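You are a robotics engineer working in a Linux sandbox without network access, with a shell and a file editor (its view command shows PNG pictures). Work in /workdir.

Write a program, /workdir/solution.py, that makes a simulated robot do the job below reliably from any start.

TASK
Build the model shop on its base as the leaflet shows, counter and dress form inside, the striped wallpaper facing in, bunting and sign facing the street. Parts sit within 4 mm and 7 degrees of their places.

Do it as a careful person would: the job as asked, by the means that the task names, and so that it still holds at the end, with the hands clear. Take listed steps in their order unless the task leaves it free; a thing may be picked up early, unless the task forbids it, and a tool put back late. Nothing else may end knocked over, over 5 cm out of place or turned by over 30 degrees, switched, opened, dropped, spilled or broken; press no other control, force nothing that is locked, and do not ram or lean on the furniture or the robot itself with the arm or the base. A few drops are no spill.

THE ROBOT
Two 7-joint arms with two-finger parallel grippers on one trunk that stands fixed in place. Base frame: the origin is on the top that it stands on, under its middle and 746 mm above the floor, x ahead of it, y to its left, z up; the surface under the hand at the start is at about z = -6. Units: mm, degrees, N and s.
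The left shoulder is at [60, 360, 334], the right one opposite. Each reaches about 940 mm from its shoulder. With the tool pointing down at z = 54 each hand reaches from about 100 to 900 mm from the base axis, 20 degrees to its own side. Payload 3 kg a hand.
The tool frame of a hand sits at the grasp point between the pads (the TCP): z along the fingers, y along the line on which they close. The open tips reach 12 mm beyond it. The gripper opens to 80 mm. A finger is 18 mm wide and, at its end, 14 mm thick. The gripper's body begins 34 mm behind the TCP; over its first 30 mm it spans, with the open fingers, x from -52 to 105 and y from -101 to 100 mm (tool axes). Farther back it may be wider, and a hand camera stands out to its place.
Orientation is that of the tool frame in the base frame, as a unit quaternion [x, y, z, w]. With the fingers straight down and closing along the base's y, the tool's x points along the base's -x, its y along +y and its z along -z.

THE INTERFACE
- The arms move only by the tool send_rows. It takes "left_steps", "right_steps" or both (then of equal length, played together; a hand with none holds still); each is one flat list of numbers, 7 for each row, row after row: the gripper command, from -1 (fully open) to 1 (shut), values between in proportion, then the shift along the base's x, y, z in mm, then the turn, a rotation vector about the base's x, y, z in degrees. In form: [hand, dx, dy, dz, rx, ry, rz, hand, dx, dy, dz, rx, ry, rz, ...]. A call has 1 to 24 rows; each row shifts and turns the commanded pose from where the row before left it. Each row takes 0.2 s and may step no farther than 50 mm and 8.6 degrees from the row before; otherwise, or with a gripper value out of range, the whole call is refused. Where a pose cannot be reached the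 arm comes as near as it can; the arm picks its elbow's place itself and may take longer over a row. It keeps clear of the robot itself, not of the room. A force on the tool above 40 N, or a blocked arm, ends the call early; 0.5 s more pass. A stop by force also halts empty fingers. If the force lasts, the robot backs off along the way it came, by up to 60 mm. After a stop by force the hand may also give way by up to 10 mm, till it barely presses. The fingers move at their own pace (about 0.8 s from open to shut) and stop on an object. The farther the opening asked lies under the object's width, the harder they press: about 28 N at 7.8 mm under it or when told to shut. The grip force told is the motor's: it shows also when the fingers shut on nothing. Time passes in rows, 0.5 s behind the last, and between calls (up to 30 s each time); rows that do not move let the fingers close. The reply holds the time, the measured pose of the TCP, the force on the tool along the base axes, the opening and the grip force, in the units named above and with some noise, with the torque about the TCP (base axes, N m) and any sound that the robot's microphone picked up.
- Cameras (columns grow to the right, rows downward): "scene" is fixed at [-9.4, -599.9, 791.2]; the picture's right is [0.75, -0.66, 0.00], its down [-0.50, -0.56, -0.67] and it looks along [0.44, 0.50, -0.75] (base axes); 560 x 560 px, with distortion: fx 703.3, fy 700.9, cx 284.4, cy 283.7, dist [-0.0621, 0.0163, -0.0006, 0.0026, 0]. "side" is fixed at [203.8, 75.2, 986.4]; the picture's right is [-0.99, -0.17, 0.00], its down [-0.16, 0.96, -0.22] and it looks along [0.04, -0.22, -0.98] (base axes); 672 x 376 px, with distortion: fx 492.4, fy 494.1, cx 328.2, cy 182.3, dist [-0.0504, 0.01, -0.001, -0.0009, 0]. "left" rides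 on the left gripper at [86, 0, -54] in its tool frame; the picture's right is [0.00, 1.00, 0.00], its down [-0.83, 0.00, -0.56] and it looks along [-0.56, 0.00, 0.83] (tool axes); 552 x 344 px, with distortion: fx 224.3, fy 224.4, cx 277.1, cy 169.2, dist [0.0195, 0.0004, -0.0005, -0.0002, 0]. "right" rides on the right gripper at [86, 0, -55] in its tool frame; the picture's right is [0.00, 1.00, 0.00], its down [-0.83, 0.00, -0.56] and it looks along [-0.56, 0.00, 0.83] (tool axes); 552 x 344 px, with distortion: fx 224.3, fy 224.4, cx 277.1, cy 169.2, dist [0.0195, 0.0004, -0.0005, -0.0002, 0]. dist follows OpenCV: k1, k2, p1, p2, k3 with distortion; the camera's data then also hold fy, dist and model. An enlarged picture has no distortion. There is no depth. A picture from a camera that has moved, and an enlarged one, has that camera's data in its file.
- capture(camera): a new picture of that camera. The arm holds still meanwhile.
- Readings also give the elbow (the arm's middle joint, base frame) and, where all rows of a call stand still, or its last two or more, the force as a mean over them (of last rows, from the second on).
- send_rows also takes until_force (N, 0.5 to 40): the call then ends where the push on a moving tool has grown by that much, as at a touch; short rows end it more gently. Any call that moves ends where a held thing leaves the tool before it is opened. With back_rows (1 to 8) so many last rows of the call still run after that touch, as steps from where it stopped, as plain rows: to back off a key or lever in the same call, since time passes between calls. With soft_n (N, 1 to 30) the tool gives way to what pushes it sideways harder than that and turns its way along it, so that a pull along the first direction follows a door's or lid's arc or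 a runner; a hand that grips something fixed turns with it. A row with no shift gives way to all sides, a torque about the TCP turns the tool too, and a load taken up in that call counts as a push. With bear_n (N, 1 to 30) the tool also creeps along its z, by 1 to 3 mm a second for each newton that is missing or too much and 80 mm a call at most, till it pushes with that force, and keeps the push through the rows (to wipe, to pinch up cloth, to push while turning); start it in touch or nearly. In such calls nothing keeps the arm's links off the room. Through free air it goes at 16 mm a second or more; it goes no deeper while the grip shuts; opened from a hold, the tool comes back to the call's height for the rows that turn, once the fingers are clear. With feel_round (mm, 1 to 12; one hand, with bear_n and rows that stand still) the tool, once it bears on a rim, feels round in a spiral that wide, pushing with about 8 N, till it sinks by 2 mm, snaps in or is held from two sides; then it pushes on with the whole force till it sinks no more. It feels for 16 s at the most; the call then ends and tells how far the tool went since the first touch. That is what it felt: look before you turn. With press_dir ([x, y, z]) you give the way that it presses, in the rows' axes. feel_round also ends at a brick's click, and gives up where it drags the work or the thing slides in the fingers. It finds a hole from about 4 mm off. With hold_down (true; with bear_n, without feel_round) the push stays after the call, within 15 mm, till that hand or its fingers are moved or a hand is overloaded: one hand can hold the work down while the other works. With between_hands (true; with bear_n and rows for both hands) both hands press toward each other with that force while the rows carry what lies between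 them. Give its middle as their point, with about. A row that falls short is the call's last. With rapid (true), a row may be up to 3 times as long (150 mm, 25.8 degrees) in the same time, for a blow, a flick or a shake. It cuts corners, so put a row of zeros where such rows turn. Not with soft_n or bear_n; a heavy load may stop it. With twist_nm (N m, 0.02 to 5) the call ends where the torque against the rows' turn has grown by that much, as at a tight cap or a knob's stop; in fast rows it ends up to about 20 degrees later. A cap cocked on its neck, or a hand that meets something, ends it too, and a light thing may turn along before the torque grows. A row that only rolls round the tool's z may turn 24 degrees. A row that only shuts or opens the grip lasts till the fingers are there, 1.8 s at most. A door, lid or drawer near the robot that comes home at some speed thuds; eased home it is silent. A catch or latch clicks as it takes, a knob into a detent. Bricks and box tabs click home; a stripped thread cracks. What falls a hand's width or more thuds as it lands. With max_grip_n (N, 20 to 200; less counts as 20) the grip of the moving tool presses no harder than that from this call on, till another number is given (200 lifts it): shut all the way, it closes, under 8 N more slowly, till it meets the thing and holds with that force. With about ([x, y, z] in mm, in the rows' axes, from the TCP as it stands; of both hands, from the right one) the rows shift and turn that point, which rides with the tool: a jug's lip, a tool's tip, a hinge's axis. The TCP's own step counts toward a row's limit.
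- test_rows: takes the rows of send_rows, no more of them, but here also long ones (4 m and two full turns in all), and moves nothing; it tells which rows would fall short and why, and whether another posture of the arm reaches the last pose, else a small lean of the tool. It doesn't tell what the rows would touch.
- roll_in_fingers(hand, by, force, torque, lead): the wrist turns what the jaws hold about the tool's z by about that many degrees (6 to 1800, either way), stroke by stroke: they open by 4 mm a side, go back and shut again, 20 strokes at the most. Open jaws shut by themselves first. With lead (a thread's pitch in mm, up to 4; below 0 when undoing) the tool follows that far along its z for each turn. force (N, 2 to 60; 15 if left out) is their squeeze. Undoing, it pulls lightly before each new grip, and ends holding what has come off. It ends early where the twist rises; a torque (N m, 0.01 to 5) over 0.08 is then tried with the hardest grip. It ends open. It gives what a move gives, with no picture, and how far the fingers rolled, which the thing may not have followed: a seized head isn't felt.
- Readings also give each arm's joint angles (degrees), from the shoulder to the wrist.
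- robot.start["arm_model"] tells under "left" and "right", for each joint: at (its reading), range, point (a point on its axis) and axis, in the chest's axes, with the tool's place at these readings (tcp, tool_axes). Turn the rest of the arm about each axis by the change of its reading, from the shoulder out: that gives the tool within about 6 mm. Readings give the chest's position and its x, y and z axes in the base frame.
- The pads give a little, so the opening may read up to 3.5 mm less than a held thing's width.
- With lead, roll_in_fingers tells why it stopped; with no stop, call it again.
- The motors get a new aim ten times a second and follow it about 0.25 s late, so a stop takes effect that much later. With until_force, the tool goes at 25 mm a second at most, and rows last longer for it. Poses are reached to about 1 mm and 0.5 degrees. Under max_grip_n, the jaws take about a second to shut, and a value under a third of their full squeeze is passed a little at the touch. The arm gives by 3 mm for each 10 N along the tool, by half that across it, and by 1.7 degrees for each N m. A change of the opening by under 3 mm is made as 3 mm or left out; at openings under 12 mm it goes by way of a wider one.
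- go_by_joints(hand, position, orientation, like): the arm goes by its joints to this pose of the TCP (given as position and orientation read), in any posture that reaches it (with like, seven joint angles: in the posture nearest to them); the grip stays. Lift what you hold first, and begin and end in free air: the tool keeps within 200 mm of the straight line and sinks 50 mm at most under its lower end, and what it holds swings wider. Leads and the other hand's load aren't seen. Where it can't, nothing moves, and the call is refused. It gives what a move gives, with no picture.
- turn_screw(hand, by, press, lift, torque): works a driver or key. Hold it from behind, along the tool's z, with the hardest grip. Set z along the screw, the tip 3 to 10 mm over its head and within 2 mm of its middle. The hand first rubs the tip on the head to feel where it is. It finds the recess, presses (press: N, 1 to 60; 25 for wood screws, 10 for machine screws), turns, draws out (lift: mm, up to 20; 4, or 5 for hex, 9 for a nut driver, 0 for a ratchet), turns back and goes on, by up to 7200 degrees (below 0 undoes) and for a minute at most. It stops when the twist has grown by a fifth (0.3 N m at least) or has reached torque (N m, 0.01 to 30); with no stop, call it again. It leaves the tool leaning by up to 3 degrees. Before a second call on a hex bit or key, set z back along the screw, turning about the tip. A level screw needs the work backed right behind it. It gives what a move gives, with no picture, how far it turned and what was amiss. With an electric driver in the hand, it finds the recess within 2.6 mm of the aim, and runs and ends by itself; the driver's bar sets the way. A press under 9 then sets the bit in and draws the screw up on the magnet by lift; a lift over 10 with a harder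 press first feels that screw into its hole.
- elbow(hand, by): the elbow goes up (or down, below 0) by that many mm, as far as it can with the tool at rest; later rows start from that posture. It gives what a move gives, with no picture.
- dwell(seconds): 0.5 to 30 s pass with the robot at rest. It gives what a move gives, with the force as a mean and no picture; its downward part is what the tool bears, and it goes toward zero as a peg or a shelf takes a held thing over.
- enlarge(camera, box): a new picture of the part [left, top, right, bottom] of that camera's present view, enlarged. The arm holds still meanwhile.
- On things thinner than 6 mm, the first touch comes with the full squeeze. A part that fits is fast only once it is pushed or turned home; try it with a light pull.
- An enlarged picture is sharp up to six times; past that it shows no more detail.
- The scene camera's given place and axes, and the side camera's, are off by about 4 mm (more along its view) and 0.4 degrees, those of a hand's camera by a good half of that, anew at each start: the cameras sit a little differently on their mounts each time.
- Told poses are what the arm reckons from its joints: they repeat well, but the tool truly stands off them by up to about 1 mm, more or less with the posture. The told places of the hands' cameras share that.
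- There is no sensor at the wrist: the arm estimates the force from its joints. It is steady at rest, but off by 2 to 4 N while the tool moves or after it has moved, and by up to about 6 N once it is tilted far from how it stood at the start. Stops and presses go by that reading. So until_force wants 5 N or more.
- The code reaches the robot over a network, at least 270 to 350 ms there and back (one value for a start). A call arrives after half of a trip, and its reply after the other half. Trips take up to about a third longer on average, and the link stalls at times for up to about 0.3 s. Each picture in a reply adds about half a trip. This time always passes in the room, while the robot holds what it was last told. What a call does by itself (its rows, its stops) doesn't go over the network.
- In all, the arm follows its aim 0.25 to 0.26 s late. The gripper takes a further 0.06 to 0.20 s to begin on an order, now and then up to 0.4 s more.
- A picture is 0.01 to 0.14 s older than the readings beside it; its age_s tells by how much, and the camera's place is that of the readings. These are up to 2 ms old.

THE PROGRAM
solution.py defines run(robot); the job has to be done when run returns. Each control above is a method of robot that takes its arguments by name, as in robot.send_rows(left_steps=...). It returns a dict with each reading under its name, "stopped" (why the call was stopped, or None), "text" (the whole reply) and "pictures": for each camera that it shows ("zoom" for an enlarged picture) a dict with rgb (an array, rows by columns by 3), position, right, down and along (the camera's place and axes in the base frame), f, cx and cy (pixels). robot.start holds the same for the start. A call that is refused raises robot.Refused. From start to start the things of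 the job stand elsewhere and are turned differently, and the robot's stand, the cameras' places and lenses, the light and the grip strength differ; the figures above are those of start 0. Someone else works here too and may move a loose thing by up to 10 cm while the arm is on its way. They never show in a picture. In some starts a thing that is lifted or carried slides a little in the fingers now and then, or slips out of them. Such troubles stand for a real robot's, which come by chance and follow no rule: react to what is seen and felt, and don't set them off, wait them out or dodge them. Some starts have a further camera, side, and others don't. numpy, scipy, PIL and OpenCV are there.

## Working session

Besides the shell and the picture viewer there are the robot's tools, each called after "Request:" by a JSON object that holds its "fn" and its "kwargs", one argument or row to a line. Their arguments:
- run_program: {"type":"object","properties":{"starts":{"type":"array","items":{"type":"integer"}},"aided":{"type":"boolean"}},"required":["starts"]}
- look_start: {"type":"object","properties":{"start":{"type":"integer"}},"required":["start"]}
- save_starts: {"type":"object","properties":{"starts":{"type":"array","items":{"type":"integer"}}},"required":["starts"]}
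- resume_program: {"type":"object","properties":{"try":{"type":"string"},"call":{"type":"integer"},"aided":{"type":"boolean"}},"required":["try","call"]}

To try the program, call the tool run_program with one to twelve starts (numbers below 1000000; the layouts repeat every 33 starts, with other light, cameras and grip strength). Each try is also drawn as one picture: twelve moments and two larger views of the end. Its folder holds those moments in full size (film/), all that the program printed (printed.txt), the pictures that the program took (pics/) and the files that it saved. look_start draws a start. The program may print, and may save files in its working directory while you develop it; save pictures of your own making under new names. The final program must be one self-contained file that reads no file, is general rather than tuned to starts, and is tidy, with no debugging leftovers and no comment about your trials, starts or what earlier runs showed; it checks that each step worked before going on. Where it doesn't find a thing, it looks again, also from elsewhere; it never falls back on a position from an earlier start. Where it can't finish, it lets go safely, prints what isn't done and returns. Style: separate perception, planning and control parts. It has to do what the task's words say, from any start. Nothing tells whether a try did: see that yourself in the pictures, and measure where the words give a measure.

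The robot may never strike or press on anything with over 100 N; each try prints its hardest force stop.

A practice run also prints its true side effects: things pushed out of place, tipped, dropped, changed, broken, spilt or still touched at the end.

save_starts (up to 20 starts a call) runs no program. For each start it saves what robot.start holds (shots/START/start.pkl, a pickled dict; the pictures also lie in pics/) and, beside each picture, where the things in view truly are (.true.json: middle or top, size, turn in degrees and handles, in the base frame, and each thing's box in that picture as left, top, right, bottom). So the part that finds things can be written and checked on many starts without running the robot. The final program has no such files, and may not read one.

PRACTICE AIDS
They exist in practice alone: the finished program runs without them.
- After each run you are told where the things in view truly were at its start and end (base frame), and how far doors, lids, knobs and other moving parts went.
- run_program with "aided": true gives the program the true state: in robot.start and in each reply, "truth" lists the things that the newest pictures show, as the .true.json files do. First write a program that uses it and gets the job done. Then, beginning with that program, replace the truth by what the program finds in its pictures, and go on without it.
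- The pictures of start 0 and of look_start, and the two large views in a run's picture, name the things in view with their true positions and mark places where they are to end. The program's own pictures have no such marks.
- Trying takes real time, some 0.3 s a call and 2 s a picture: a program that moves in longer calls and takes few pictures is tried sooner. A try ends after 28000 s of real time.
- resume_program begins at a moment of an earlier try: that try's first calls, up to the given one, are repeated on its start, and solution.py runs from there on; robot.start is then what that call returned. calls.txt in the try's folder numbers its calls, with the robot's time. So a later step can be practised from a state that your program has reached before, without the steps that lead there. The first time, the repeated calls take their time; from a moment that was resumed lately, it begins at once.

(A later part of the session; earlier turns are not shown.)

```bash
cd /workdir && cat dev/src/00_head* dev/src/10_kit* dev/src/20_world*
```

```text
"""Builds the model shop on its base, step by step as the leaflet shows.

Sections: geometry, the kit, perception, planning, control, the job.
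Lengths are in mm, angles in degrees, poses are 4 x 4 matrices.
"""
import copy
import itertools
from contextlib import suppress
from dataclasses import dataclass, replace
from functools import cache, cached_property

import cv2
import numpy as np
from numpy.linalg import inv as inverse
from scipy import ndimage
from scipy.spatial.transform import Rotation

# =============================================================================
# Geometry
# =============================================================================

UP = np.array([0.0, 0.0, 1.0])


def pose(x=0.0, y=0.0, z=0.0, rx=0.0, ry=0.0, rz=0.0):
    """Pose from a shift and a rotation vector."""
    T = np.eye(4)
    T[:3, :3] = cv2.Rodrigues(np.radians([rx, ry, rz]))[0]
    T[:3, 3] = x, y, z
    return T


def apply(T, points):
    return np.asarray(points, float) @ T[:3, :3].T + T[:3, 3]


def shifted(T, by):
    out = T.copy()
    out[:3, 3] += by
    return out


def slid(T, x, y, turn):
    """The pose after a shift and a turn on the level."""
    return pose(*(T[:3, 3] + (x, y, 0)), rz=turn) @ shifted(T, -T[:3, 3])


def turn_between(A, B):
    """Rotation vector, in the outer frame, that turns pose A into pose B."""
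    return Rotation.from_matrix(B[:3, :3] @ A[:3, :3].T).as_rotvec(degrees=True)


def yaw_of(T):
    return np.degrees(np.arctan2(T[1, 0], T[0, 0]))


def angle_between(a, b):
    return np.degrees(np.arccos(np.clip(unit(a) @ unit(b), -1, 1)))


def norm(v):
    return np.linalg.norm(v, axis=-1)


def unit(v):
    v = np.asarray(v, float)
    return v / np.maximum(norm(v), 1e-9)[..., None]


def dot(a, b):
    return np.einsum("...i,...i->...", a, b)


def first(items):
    return items[0]


def wrap(angle, period=360.0):
    return (angle + period / 2) % period - period / 2


@dataclass
class Boxes:
    """Blocks, given by the poses of their middles and their half sizes."""
    poses: np.ndarray
    halves: np.ndarray

    @staticmethod
    def spanning(*spans):
        """Blocks from (x0, x1, y0, y1, z0, z1)."""
        ends = np.reshape(spans, (-1, 3, 2)).astype(float)
        poses = np.tile(np.eye(4), (len(ends), 1, 1))
        poses[:, :3, 3] = ends.mean(2)
        return Boxes(poses, np.ptp(ends, axis=2) / 2)

    def __add__(self, other):
        return Boxes(np.concatenate([self.poses, other.poses]), np.concatenate([self.halves, other.halves]))

    def __getitem__(self, chosen):
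        return Boxes(self.poses[chosen], self.halves[chosen])

    def moved(self, T):
        return Boxes(T @ self.poses, self.halves)

    def corners(self, spare=0.0):
        offsets = (self.halves[:, None] + spare) * list(itertools.product((-1, 1), repeat=3))
        return (offsets @ self.poses[:, :3, :3].swapaxes(1, 2) + self.poses[:, None, :3, 3]).reshape(-1, 3)

    def local(self, points):
        """Points in the frame of each block: (..., block, 3)."""
        turns, middles = self.poses[:, :3, :3], self.poses[:, :3, 3]
        return np.tensordot(points, turns, (-1, 1)) - np.einsum("bi,bij->bj", middles, turns)

    def distances(self, points):
        return norm(np.maximum(np.abs(self.local(points)) - self.halves, 0))

    def gaps(self, poses, halves):
        """Least distance from these blocks to each of the given ones; below 0 where they overlap."""
        bound = self.distances(poses[:, :3, 3]) - norm(halves)[:, None]
        theirs, mine = np.nonzero(bound < 40)
        back = self.poses[mine, :3, :3].transpose(0, 2, 1)
        turn = back @ poses[theirs, :3, :3]
        offset = dot(back, (poses[theirs, :3, 3] - self.poses[mine, :3, 3])[:, None])
        own, other = np.broadcast_to(np.eye(3), turn.shape), turn.transpose(0, 2, 1)
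        crossed = np.cross(own[:, :, None], other[:, None] + 1e-6).reshape(-1, 9, 3)
        axes = unit(np.concatenate([own, other, crossed], 1))
        apart = (np.abs(dot(axes, offset[:, None])) - dot(np.abs(axes), self.halves[mine, None])
                 - dot(np.abs(axes @ turn), halves[theirs, None]))
        bound[theirs, mine] = np.maximum(bound[theirs, mine], apart.max(1))
        return bound.min(1, initial=1e3)

    def hide(self, eye, points, pad=0.0):
        """Which of the points these blocks, grown by pad, hide from the eye."""
        start, ends, halves = self.local(eye), self.local(points), self.halves + pad
        with np.errstate(divide="ignore", invalid="ignore"):
            a, b = (-halves - start) / (ends - start), (halves - start) / (ends - start)
        enter, leave = np.minimum(a, b).max(-1), np.maximum(a, b).min(-1)
        return ((enter < leave) & (enter < 1) & (enter > 0)).any(-1)


# =============================================================================
# The kit, at its nominal size
# =============================================================================

TAB = 8.5
HOLE_DEPTH = 9.0
WALL_HEIGHT = 70.0
BASE_HEIGHT = 14.0
RACK_HEIGHT = 14.0


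class Shape:
    """A solid of stacked rings: circles (radius, z) or rectangles (half length, half width, z).

    holes are the dark rectangles (x, y, length, width) in its top; hue is that of its paint, in degrees.
    """

    def __init__(self, profile, holes=(), hue=None):
        self.round = len(profile[0]) == 2
        if self.round:
            angles = np.radians(np.arange(0, 360, 15))
            ring = np.c_[np.cos(angles), np.sin(angles)]
            profile = [(r, r, z) for r, z in profile]
        else:
            ring = np.array([(1, 1), (-1, 1), (-1, -1), (1, -1)])
        self.profile, self.holes, self.hue = np.array(profile, float), holes, hue
        self.rings = np.array([np.c_[ring * (hx, hy), np.full(len(ring), z)] for hx, hy, z in profile])
        self.bottom, self.top = self.profile[[0, -1], 2]
        self.half = self.profile[:, :2].max(0)
        self.flat = self.half[1] < 3


def panel(length, tab_length, height=WALL_HEIGHT):
    tab, half = tab_length / 2, length / 2
    return Shape([(tab, 1.8, 0), (tab, 1.8, TAB), (half, 2, TAB), (half, 2, TAB + height)])


BASE = Shape([(95, 58, -BASE_HEIGHT), (95, 58, 0)], holes=[
    (0, 47, 136, 4), (-73, 22, 4, 30), (73, 22, 4, 30), (-48, -3, 40, 4), (28, -3, 80, 4),
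    (-30, 26, 30, 16), (28, 20, 14, 14), (-78, -36, 14, 14), (-18, -36, 14, 14), (78, -38, 14, 14)])
RACK = Shape([(82.5, 105, -RACK_HEIGHT), (82.5, 105, 0)], holes=[
    (0, 90, 136, 4), (0, 45, 80, 4), (-40, 0, 40, 4), (45, 0, 30, 4), (-45, -45, 30, 4), (-35, -90, 50, 4),
    (45, -90, 14, 14)])
ROOF = Shape([(68, 21, 0), (71, 23, 5), (79, 29, 5), (79, 29, 18)], holes=[(-12, -16, 50, 4), (55, 10, 13, 13)])
COUNTER = Shape([(14, 7, 0), (14.9, 7.9, 1), (14.9, 7.9, 27.5), (17, 9, 28.5), (17, 9, 31.5)], hue=172)
CHIMNEY = Shape([(5.5, 5.5, 0), (6.4, 6.4, 1), (6.4, 6.4, 28.5), (8, 8, 29), (8, 8, 32.5)], hue=10)
STAND = Shape([(5.9, 0), (6.9, 1), (6.9, 18), (2.2, 21), (2.2, 41.5), (1, 43.5)], hue=35)
FORM = Shape([(10, 0), (10, 3), (6.5, 14), (9.5, 25), (3, 29), (3, 33)], hue=290)
POT = Shape([(5.9, 0), (6.9, 1), (6.9, 10), (9.4, 24), (5.5, 24.2), (8.6, 28.5), (2.5, 31.8)], hue=8)
LAMP = Shape([(5.9, 0), (6.9, 1), (6.9, 20.5), (2.6, 26.5), (2.6, 65), (4.9, 65), (7.1, 79), (8.3, 79), (0.6, 85.5)])


@dataclass(eq=False)
class Thing:
    """A thing on the table; its frame lies at its foot, that of a board in its top."""
    name: str
    shape: Shape
    pose: np.ndarray = None
    scale: float = 1.0

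    def at(self, x=0.0, y=0.0, z=0.0, yaw=0.0):
        """Pose of a place that is given in this thing's nominal measures."""
        return self.pose @ pose(*np.multiply((x, y, z), self.scale), rz=yaw)

    def box(self):
        (hx, hy), shape = self.shape.half, self.shape
        return Boxes.spanning(self.scale * np.array([-hx, hx, -hy, hy, shape.bottom, shape.top]))

    @property
    def middle(self):
        return apply(self.pose, self.box().poses[0, :3, 3])

    @property
    def tilt(self):
        return angle_between(self.pose[:3, 2], UP)

    def corners(self, spare=0.0):
        return self.box().moved(self.pose).corners(spare)

    @property
    def placed(self):
        return False

    def vertices(self):
        return apply(self.pose, self.shape.rings.reshape(-1, 3) * self.scale)


@dataclass
class Hold:
    """How a part is held.

    pose: its pose in the tool frame, which began as first; taken: its pose on the table before it was taken up.
    setbacks: how often it has failed to go home from this hold.
    """
    hand: str
    pose: np.ndarray
    width: float
    taken: np.ndarray = None
    setbacks: int = 0

    def __post_init__(self):
        self.first = self.pose


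@dataclass(eq=False)
class Part(Thing):
    """A part of the shop.

    seat: x, y and z of its foot on the thing named in support.
    entry: how deep it goes into that thing, or over it.
    turns: the turns about its upright at which it is seated rightly.
    berth: x, y and z of its foot in the rack, if it has a place there.
    sidestep: how far beside its seat, along y, it comes down past its neighbours.
    pads: (x, z, closing direction, width) of the places where the fingers may take it.
    printed: the side, along y, on which a panel bears its stripes, bunting or letters.
    carrier: the name of the thing that it stands in now.
    """
    support: str = "base"
    seat: tuple = ()
    entry: float = HOLE_DEPTH
    turns: tuple = (0,)
    berth: tuple = None
    sidestep: float = 0.0
    pads: tuple = ()
    printed: int = 0
    carrier: str = None
    hold: Hold = None

    def __post_init__(self):
        if self.berth and self.pose is None:
            self.carrier = "rack"

    @property
    def placed(self):
        return self.carrier == self.support

    @property
    def loose(self):
        return self.pose is not None and not self.hold and not self.carrier


def kit_parts():
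    """The parts in the order of the leaflet's steps."""
    def wall(name, shape, seat, turn, berth, offsets=(0,), z=0.0, **more):
        return Part(name, shape, seat=(*seat, z - TAB), entry=TAB, turns=(turn,), berth=(*berth, -TAB),
                    pads=[(offset, shape.top - 14, 90, 4) for offset in offsets], **more)

    def turned(name, shape, seat, height, width, **more):
        return Part(name, shape, seat=seat, turns=tuple(range(0, 360, 15)),
                    pads=[(0, height, direction, width) for direction in range(0, 180, 15)], **more)

    return [
        Part("counter", COUNTER, seat=(-30, 26, -HOLE_DEPTH), turns=(0, 180),
             pads=[(0, 26, 90, 18), (0, 26, 0, 34), (10, 26, 90, 18), (-10, 26, 90, 18)]),
        turned("stand", STAND, (28, 20, -HOLE_DEPTH), 18, 14),
        turned("dress form", FORM, (0, 0, 30), 25, 18, support="stand", entry=13.5),
        wall("long wall", panel(150, 136), (0, 47), 0, (0, 90), (0, -25, 25), printed=-1),
        wall("left wall", panel(44, 30), (-73, 22), -90, (-45, -45), (0, -10, 10), sidestep=-4, printed=1),
        wall("right wall", panel(44, 30), (73, 22), 90, (45, 0), (0, -10, 10), sidestep=-4, printed=1),
        wall("window", panel(94, 80), (28, -3), 0, (0, 45), (0, -24, 24), sidestep=-4, printed=-1),
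        wall("gate", panel(54, 40), (-48, -3), 0, (-40, 0), (0, -14, 14), sidestep=-5, printed=1),
        Part("roof", ROOF, seat=(0, 22, WALL_HEIGHT - 5), entry=5, pads=[(x, 14, 90, 58) for x in (0, -20, 20)]),
        Part("chimney", CHIMNEY, support="roof", seat=(55, 10, ROOF.top - HOLE_DEPTH), turns=(0, 90, 180, 270),
             pads=[(0, 27, 0, 16), (0, 27, 90, 16)]),
        wall("sign", panel(64, 50, 24), (-12, -16), 0, (-35, -90), (0, -18, 18), ROOF.top, support="roof", printed=-1),
        turned("lamp", LAMP, (78, -38, -HOLE_DEPTH), 78, 16, berth=(45, -90, -HOLE_DEPTH)),
        turned("left pot", POT, (-78, -36, -HOLE_DEPTH), 23.5, 18),
        turned("middle pot", POT, (-18, -36, -HOLE_DEPTH), 23.5, 18),
    ]

CARD_LEAN = 31.0
NEAREST_LEAFLET = 450.0
CELL = 5
CELLS = np.moveaxis(np.mgrid[0:700:CELL, -750:450:CELL, 0:1][..., 0], 0, -1).astype(float)
ROBOT_FEET = Boxes.spanning((-100, 160, -460, -260, -20, 0), (-100, 160, 260, 460, -20, 0), (-55, 55, -55, 55, -20, 0))
COLUMNS = Boxes.spanning((-100, 115, -415, -305, 0, 400), (-100, 115, 305, 415, 0, 400), (-60, 20, -30, 30, 0, 400))
WALLS = Boxes.spanning((800, 900, -1500, 1500, -50, 1500), (150, 900, 500, 900, -50, 1500),
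                       (-1000, 150, 522, 900, -50, 1500), (-1000, -260, -1500, 1500, -50, 1500))
WORK_MIDDLE = np.array([350.0, -150.0])


def at_cells(values, points):
    """Of values for the CELLS, those under the points."""
    rows, columns = np.moveaxis(np.int32((points[..., :2] - CELLS[0, 0, :2]) / CELL + 0.5), -1, 0)
    return values[rows.clip(0, len(values) - 1), columns.clip(0, len(values.T) - 1)]


def backdrop(bands):
    """The leaflets, which lean back from their feet at (x, from y, to y), and the walls beyond."""
    boxes = WALLS
    for x, low, high in bands:
        boxes += Boxes.spanning((0, 200, low, high, -50, 315)).moved(pose(x, ry=CARD_LEAN))
    return boxes


def blocks(things):
    """Blocks for those of the things whose poses are known."""
    return sum((thing.box().moved(thing.pose) for thing in things if thing.pose is not None), Boxes.spanning())


@dataclass
class Goal:
    """A place for a part: in the frame of its support or, with none, on the bare table."""
    support: Thing
    place: np.ndarray
    turns: tuple
    entry: float = 0.0
    sidestep: float = 0.0

    def pose(self, turn=0.0):
        return (self.support.pose if self.support else np.eye(4)) @ self.place @ pose(rz=turn)


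class World:
    """What is known of the table and of the things on it.

    strays: blocks for low things that are not of the kit; room: the bare table round each of the CELLS.
    """

    def __init__(self):
        self.table = -6.0
        self.backdrop = backdrop([(470, -1500, 1500)])
        self.strays, self.room = Boxes.spanning(), np.full(CELLS.shape[:2], np.inf)
        self.base, self.rack = Thing("base", BASE), Thing("rack", RACK)
        self.parts = kit_parts()
        self.things = {thing.name: thing for thing in [self.base, self.rack, *self.parts]}

    def set_scale(self, scale):
        for thing in self.things.values():
            thing.scale = scale

    def seat(self, part):
        """Where the part belongs."""
        return Goal(self.things[part.support], pose(*np.multiply(part.seat, part.scale)), part.turns,
                    part.entry * part.scale, part.sidestep)

    def berth(self, part):
        return Goal(self.rack, pose(*np.multiply(part.berth, part.scale)),
                    part.turns if part.shape.round else (0, 180), part.entry * part.scale)

    def sockets(self, part):
        goals = [self.seat(part)] + ([self.berth(part)] if part.berth else [])
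        return [goal for goal in goals if goal.support.pose is not None]

    def seated_pose(self, part):
        return self.seat(part).pose(part.turns[0])

    def riders(self, thing):
        """The parts that stand in or on this thing."""
        near = [part for part in self.parts if part.carrier == thing.name]
        return near + [rider for part in near for rider in self.riders(part)]

    def board_under(self, thing):
        """The base, rack or roof that a thing stands in, or else the thing itself."""
        while isinstance(thing, Part) and thing.carrier and thing.shape is not ROOF:
            thing = self.things[thing.carrier]
        return thing

    def held(self, hand):
        return next((part for part in self.parts if part.hold and part.hold.hand == hand), None)

    def offset(self, rider, thing):
        """A rider's pose in the frame of the thing; until the rack is found, its riders are as they were packed."""
        return self.berth(rider).place if thing.pose is None else inverse(thing.pose) @ rider.pose

    def move(self, thing, T):
        """Give a thing a new pose, and take its riders along."""
        for part in self.riders(thing):
            part.pose = T @ self.offset(part, thing)
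        thing.pose = T

    def lodge(self, part, T):
        """Note that a part was seen at this pose: in one of its sockets, or loose."""
        part.carrier = None
        for goal in self.sockets(part):
            home = min(map(goal.pose, goal.turns), key=lambda home: norm(turn_between(home, T)))
            if norm((home - T)[:3, 3]) < 3 and norm(turn_between(home, T)[:3 - part.shape.round]) < 6:
                part.carrier, T = goal.support.name, goal.pose() if part.shape.round else home
        self.move(part, T)

    def imagined(self):
        """A copy in which things may be moved about."""
        return copy.deepcopy(self, {id(thing.shape): thing.shape for thing in self.things.values()})

    def boards(self, without=None):
        return blocks(board for board in (self.base, self.rack) if board is not without)

    def blockers(self, thing):
        """What may hide this thing."""
        return blocks(part for part in self.parts if part is not thing) + self.boards(thing).moved(pose(z=-0.5))

    def floor(self):
        """What the finger tips may come close to."""
        return Boxes.spanning((-1000, 1000, -1500, 1500, self.table - 100, self.table)) + ROBOT_FEET + self.boards()

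    def clutter(self, without=()):
        return self.backdrop + self.strays + blocks(part for part in self.parts if part not in without)

    def others(self, thing=None):
        """Blocks for all that is known of the kit, but for this thing and its riders."""
        own = [thing, *self.riders(thing)] if thing else []
        return blocks(other for other in self.things.values() if other not in own)

    def relief(self, thing):
        """For each of the CELLS, the height on which a thing would come to rest there."""
        heights = np.full(CELLS.shape[:2], self.table)
        for corners in self.others(thing).corners().reshape(-1, 8, 3) if isinstance(thing, Part) else ():
            hull = cv2.convexHull(np.int32(np.round((corners - CELLS[0, 0]) / CELL))[:, 1::-1].copy())
            heights = np.maximum(heights, cv2.fillConvexPoly(heights.copy(), hull, corners[:, 2].max()))
        return heights

    def room_at(self, points):
        return at_cells(self.room, points)
```

```bash
cd /workdir && cat dev/src/45_space* dev/src/40_kin*
```

```text
# =============================================================================
# Planning: free space
# =============================================================================

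OTHER = {"left": "right", "right": "left"}
CAMERA_TILT = 34.2
CAMERA_IN_TOOL = np.array([86.0, 0.0, -54.5])
HAND_BODY = (Boxes.spanning((-21, 21, -95, 95, -45, -34), (-21, 21, -102, 102, -112, -45), (-45, 45, -45, 45, -150, -100),
                            (-52, -20, -17, 17, -84, -46), (20, 80, -8, 8, -100, -68))
             + Boxes.spanning((-13, 13, -17, 17, -26, 0)).moved(pose(*CAMERA_IN_TOOL, ry=-CAMERA_TILT) @ pose(x=-1, z=1)))
MOVING_BALLS = (BALL_LINK >= 2) & (BALL_LINK <= 6)
EASY_POSTURE = np.array([0.0, 0.0, 0.0, 120.0, 0.0, 60.0, -45.0])
JOINT_WEIGHT = np.array([1.5, 2.0, 1.2, 1.2, 0.7, 0.7, 0.3])
# Postures in which an arm waits, turned away from the work, while the other one moves.
RESTS = {"left": np.array([[0, -38, 0, 142, 0, 76, -45]], float),
         "right": np.array([[-41, -28, -19, 138, -9, 69, -9], [-79, -25, 0, 137, 0, 68, -35],
                            [0, -45, -50, 136, -33, 79, 12]], float)}


def hand_boxes(opening, spare=0.0):
    """The hand in its tool frame; the fingers also cover the spare opening."""
    inner, outer = opening / 2, min(opening + spare, 80) / 2
    fingers = [(-half, half, side * inner, side * (outer + thick), z0, z1) for side in (-1, 1)
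               for half, thick, z0, z1 in ((9.2, 14.5, -7, 10), (7, 14.5, 9, 12.3), (10.5, 21, -19, -7),
                                           (10.5, 27, -35, -19))]
    return Boxes.spanning(*fingers) + HAND_BODY


def tool_frame(heading, lean=0.0):
    """The fingers point down and then lean toward the heading, which is where the camera looks."""
    return pose(rz=heading) @ pose(ry=180 - lean)


def strain(joints):
    """How awkward postures are: far from the easy one, or near the end of a joint's travel."""
    room = np.minimum(joints - JOINT_LOW - (0, 0, 0, 25, 0, 0, 0), JOINT_HIGH - (0, 0, 0, -8, 0, 25, 0) - joints)
    return ((np.maximum(25 - room, 0) / 10) ** 2).sum(-1) + (((joints - EASY_POSTURE) / 100) ** 2) @ JOINT_WEIGHT / 2


def travel(a, b):
    return norm((np.asarray(a) - b) * JOINT_WEIGHT)


def ball_gap(centres, radii, others, other_radii):
    squares = dot(centres, centres)[..., None] + dot(others, others)[..., None, :] - 2 * centres @ others.swapaxes(-1, -2)
    return (np.sqrt(np.maximum(squares, 0)) - radii[:, None] - other_radii).min((-1, -2))


def tool_gap(obstacles, tool, T):
    """Distance from the blocks of a tool to the obstacles, for any array of its poses."""
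    poses = T[..., None, :, :] @ tool.poses
    halves = np.broadcast_to(tool.halves, poses.shape[:-2] + (3,))
    return obstacles.gaps(poses.reshape(-1, 4, 4), halves.reshape(-1, 3)).reshape(poses.shape[:-2]).min(-1)


def seen_from(T, points):
    return (points - T[..., None, :3, 3]) @ T[..., :3, :3]


def keep_off_gap(tool, T):
    return (tool.distances(seen_from(T, KEEP_OFF[:, :3])).min(-1) - KEEP_OFF[:, 3]).min(-1)


class Space:
    """The free space of one arm while the other stands still. bare and load are blocks in the tool frame."""

    def __init__(self, hand, obstacles, other_joints, bare, load=None):
        self.hand, self.obstacles, self.bare, self.load = hand, obstacles, bare, load
        self.other = arm_balls(OTHER[hand], other_joints)

    def arm_gap(self, joints):
        """Room that postures leave beyond the margins to the robot itself and to the things."""
        balls = arm_balls(self.hand, joints)
        outer, inner = BALL_LINK >= 5, (BALL_LINK == 1) | (BALL_LINK == 2)
        free, links = balls[..., BALL_LINK >= 2, :], balls[..., MOVING_BALLS, :]
        radii = BALL_RADIUS[BALL_LINK >= 2]
        return np.min([
            ball_gap(balls[..., outer, :], BALL_RADIUS[outer], balls[..., inner, :], BALL_RADIUS[inner]) - 22,
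            ball_gap(free, radii, self.other[BALL_LINK > 0], BALL_RADIUS[BALL_LINK > 0]) - 24,
            ball_gap(free, radii, POST_BALLS[:, :3], POST_BALLS[:, 3]) - 12,
            3 * keep_off_gap(self.bare, tool_pose(self.hand, joints)),
            (self.obstacles.distances(links).min(-1) - BALL_RADIUS[MOVING_BALLS]).min(-1) - 25], 0)

    def gap(self, joints, margin=25.0):
        T = tool_pose(self.hand, joints)
        gaps = [self.arm_gap(joints), tool_gap(self.obstacles, self.bare, T) - margin]
        if self.load:
            robot = np.concatenate([self.other, POST_BALLS[:, :3]])
            radii = np.concatenate([BALL_RADIUS, POST_BALLS[:, 3]])
            gaps += [(self.load.distances(seen_from(T, robot))[..., 0] - radii).min(-1) - margin,
                     tool_gap(self.obstacles + COLUMNS, self.load, T) - margin]
        return np.min(gaps, 0)

    def best_posture(self, poses, near=None):
        """(cost, posture at the first pose) to run through the poses in straight lines, or None."""
        chain = first = postures(self.hand, poses[0])
        costs = np.zeros(len(first))
        for T in poses:
            if not len(first):
                return None
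            options = postures(self.hand, T)
            if not len(options):
                return None
            steps = travel(chain[:, None], options)
            chain = options[steps.argmin(1)]
            costs = np.maximum(costs, strain(chain))
            keep = (steps.min(1) < 75) & (costs < 9)
            first, chain, costs = first[keep], chain[keep], costs[keep]
            gaps = self.arm_gap(chain)
            costs = np.maximum(costs, strain(chain) + (np.maximum(25 - gaps, 0) / 15) ** 2)
            first, chain, costs = first[gaps > 0], chain[gaps > 0], costs[gaps > 0]
        if not len(first):
            return None
        if near is not None:
            costs = costs + travel(first, near) / 500
        return costs.min(), first[costs.argmin()]

    def route(self, start, goal, seed=0):
        """Postures that lead from start to goal in straight joint moves, or None."""
        least = min(0.0, self.gap(np.array([start, goal])).min() - 1)

        def passes(a, b):
            return self.gap(np.linspace(a, b, int(travel(a, b) / 4) + 2)).min() >= least

        if passes(start, goal):
            return [goal]
        random = np.random.default_rng(seed)
        reached = [[], []]
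        for spread in (15, 25, 40, 40, 60, 60):
            vias = start + random.uniform(size=(150, 1)) * (goal - start) + random.normal(0, spread, (150, 7))
            vias = np.clip(vias, JOINT_LOW + 25, JOINT_HIGH - 15)
            vias = vias[(self.gap(vias) > 10) & (tool_pose(self.hand, vias)[:, 0, 3] > -50)]
            for via in vias[np.argsort(travel(vias, start) + travel(vias, goal))][:25]:
                ends = [passes(start, via), passes(via, goal)]
                if all(ends):
                    return [via, goal]
                if any(ends):
                    reached[ends.index(True)].append(via)
        for a, b in sorted(itertools.product(*reached), key=lambda pair: travel(*pair))[:100]:
            if passes(a, b):
                return [a, b, goal]
        return None



# =============================================================================
# Planning: the arms
# =============================================================================

MIRROR = np.diag([1.0, -1.0, 1.0, 1.0])
LINKS = [pose(x=a, rx=twist) @ pose(z=d) for a, d, twist in [
    (0, 334, 0), (0, 0, -90), (0, 316, 90), (82.5, 0, 90), (-82.5, 384, -90), (0, 0, 90), (88, 0, 90)]]
FLANGE_TO_TCP = pose(z=207, rz=180)
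PEDESTAL = np.array([60.0, -360.0, 0.0])
JOINT_SIGN = np.array([1, 1, 1, -1, 1, -1, 1])
JOINT_ZERO = np.array([0, 0, 0, 0, 0, 180, 0])
JOINT_LOW = np.array([-164, -99, -164, 6, -164, -33, -209])
JOINT_HIGH = np.array([164, 99, 164, 174, 164, 179, 119])

# Balls (x, y, z, radius) that cover each link; 8 is the hand, in the tool frame.
LINK_BALLS = {
    0: [(0, 0, 30, 58), (0, 0, 105, 60), (-80, 0, 45, 70)],
    1: [(0, -75, 0, 55), (0, -30, 0, 58), (0, 0, -120, 60), (0, 0, -170, 57), (0, -25, -65, 58)],
    2: [(0, 0, 30, 58), (0, 0, 75, 55), (0, -120, 0, 60), (0, -170, 0, 58), (0, -65, 25, 58)],
    3: [(0, 0, -60, 55), (0, 0, -100, 58), (82, 60, 0, 52), (82, 20, 0, 54), (40, 30, -35, 55)],
    4: [(0, 0, 20, 54), (0, 0, 60, 52), (-82, 95, 0, 58), (-82, 60, 0, 55), (-40, 35, 30, 55)],
    5: [(0, 35, 0, 50), (0, 80, 0, 48), (0, 0, -220, 56), (0, 35, -175, 46), (0, 70, -135, 34),
        (0, 85, -95, 34), (0, 90, -50, 38)],
    6: [(0, 0, 5, 48), (45, 10, 0, 48), (88, 35, 0, 46), (88, -10, 0, 46)],
    8: [(0, 0, -130, 46), (0, -55, -122, 30), (0, 55, -122, 30), (86, 0, -56, 24), (55, 0, -75, 12),
        (-36, 0, -67, 24), (0, 0, -8, 14)] + [(0, y, z, 25) for y in (-77, -38, 0, 38, 77) for z in (-55, -80)],
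}
BALL_LINK = np.array([link for link, balls in LINK_BALLS.items() for _ in balls])
BALL_PLACE = np.array([[*ball[:3], 1] for balls in LINK_BALLS.values() for ball in balls], float)
BALL_RADIUS = np.array([ball[3] for balls in LINK_BALLS.values() for ball in balls], float)
# The mast between the arms, which leans back.
POST_BALLS = np.array([(-0.3 * (z - 100), 0, z, 32) for z in range(185, 900, 45)], float)
# The zones round the feet of the arms and of the mast, out of which the robot keeps its hands.
KEEP_OFF = np.array([(60, y, z, radius) for y in (-360, 360)
                     for z, radius in ((25, 95), (65, 103), (95, 103), (125, 103), (165, 90), (210, 78))]
                    + [(0, 0, z, radius) for z, radius in ((15, 50), (50, 42), (80, 40), (110, 40), (145, 32))], float)


def link_frames(hand, joints):
    """Frames 0 to 7 and the tool frame, for any array of postures."""
    angles = np.radians(JOINT_SIGN * np.asarray(joints, float) + JOINT_ZERO)
    T = np.broadcast_to(pose(*PEDESTAL), angles.shape[:-1] + (4, 4))
    frames = [T]
    for k, link in enumerate(LINKS):
        spin = np.zeros(T.shape)
        spin[..., 0, 0] = spin[..., 1, 1] = np.cos(angles[..., k])
        spin[..., 1, 0] = np.sin(angles[..., k])
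        spin[..., 0, 1] = -spin[..., 1, 0]
        spin[..., 2, 2] = spin[..., 3, 3] = 1
        T = T @ link @ spin
        frames.append(T)
    frames = np.stack(frames + [T @ FLANGE_TO_TCP], -3)
    return MIRROR @ frames if hand == "left" else frames


def tool_pose(hand, joints):
    T = link_frames(hand, joints)[..., 8, :, :]
    return T @ MIRROR if hand == "left" else T


def arm_balls(hand, joints):
    return dot(link_frames(hand, joints)[..., BALL_LINK, :3, :], BALL_PLACE[:, None, :])


def postures(hand, T, wrist_angles=np.arange(-204.0, 119.0, 6.0)):
    """All postures within the joint limits that put the tool at T, one row each."""
    flange = (MIRROR @ T @ MIRROR if hand == "left" else T) @ inverse(FLANGE_TO_TCP)
    q7, bend, flip = (g.ravel() for g in np.meshgrid(np.radians(wrist_angles), [1, -1], [1, -1]))
    c7, s7 = np.cos(q7)[:, None], np.sin(q7)[:, None]
    x6, y6 = c7 * flange[:3, 0] - s7 * flange[:3, 1], -flange[:3, 2]
    reach = flange[:3, 3] - 88 * x6 - PEDESTAL - 334 * UP
    upper, fore = np.hypot(316, 82.5), np.hypot(384, 82.5)
    with np.errstate(invalid="ignore", divide="ignore"):
        q4 = (-np.arctan2(82.5, 316) - np.arctan2(82.5, 384)
              - np.arccos((dot(reach, reach) - upper ** 2 - fore ** 2) / (2 * upper * fore)))
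        c4, s4 = np.cos(q4)[:, None], np.sin(q4)[:, None]
        across, along = 316 * s4 + 82.5 * c4 - 82.5, 316 * c4 - 82.5 * s4 + 384
        u, v = dot(reach, x6), reach @ y6
        q6 = np.arctan2(u, v) + bend * np.arccos(along[:, 0] / np.hypot(u, v))
        c6, s6 = np.cos(q6)[:, None], np.sin(q6)[:, None]
        z5, x5 = s6 * x6 + c6 * y6, c6 * x6 - s6 * y6
        x4 = (reach - along * z5) / across
        q5 = np.arctan2(-dot(x5, np.cross(x4, z5)), dot(x5, x4))
        z3, x3 = s4 * x4 + c4 * z5, c4 * x4 - s4 * z5
        q1, q2 = np.arctan2(flip * z3[:, 1], flip * z3[:, 0]), flip * np.arccos(np.clip(z3[:, 2], -1, 1))
        x2 = np.stack([np.cos(q2) * np.cos(q1), np.cos(q2) * np.sin(q1), -np.sin(q2)], -1)
        q3 = np.arctan2(np.cos(q1) * x3[:, 1] - np.sin(q1) * x3[:, 0], dot(x3, x2))
        joints = (np.degrees(np.stack([q1, q2, q3, q4, q5, q6, q7], -1)) - JOINT_ZERO) * JOINT_SIGN
        joints[:, 5] = wrap(joints[:, 5] - 73) + 73
        return joints[((joints > JOINT_LOW) & (joints < JOINT_HIGH)).all(1)]
```

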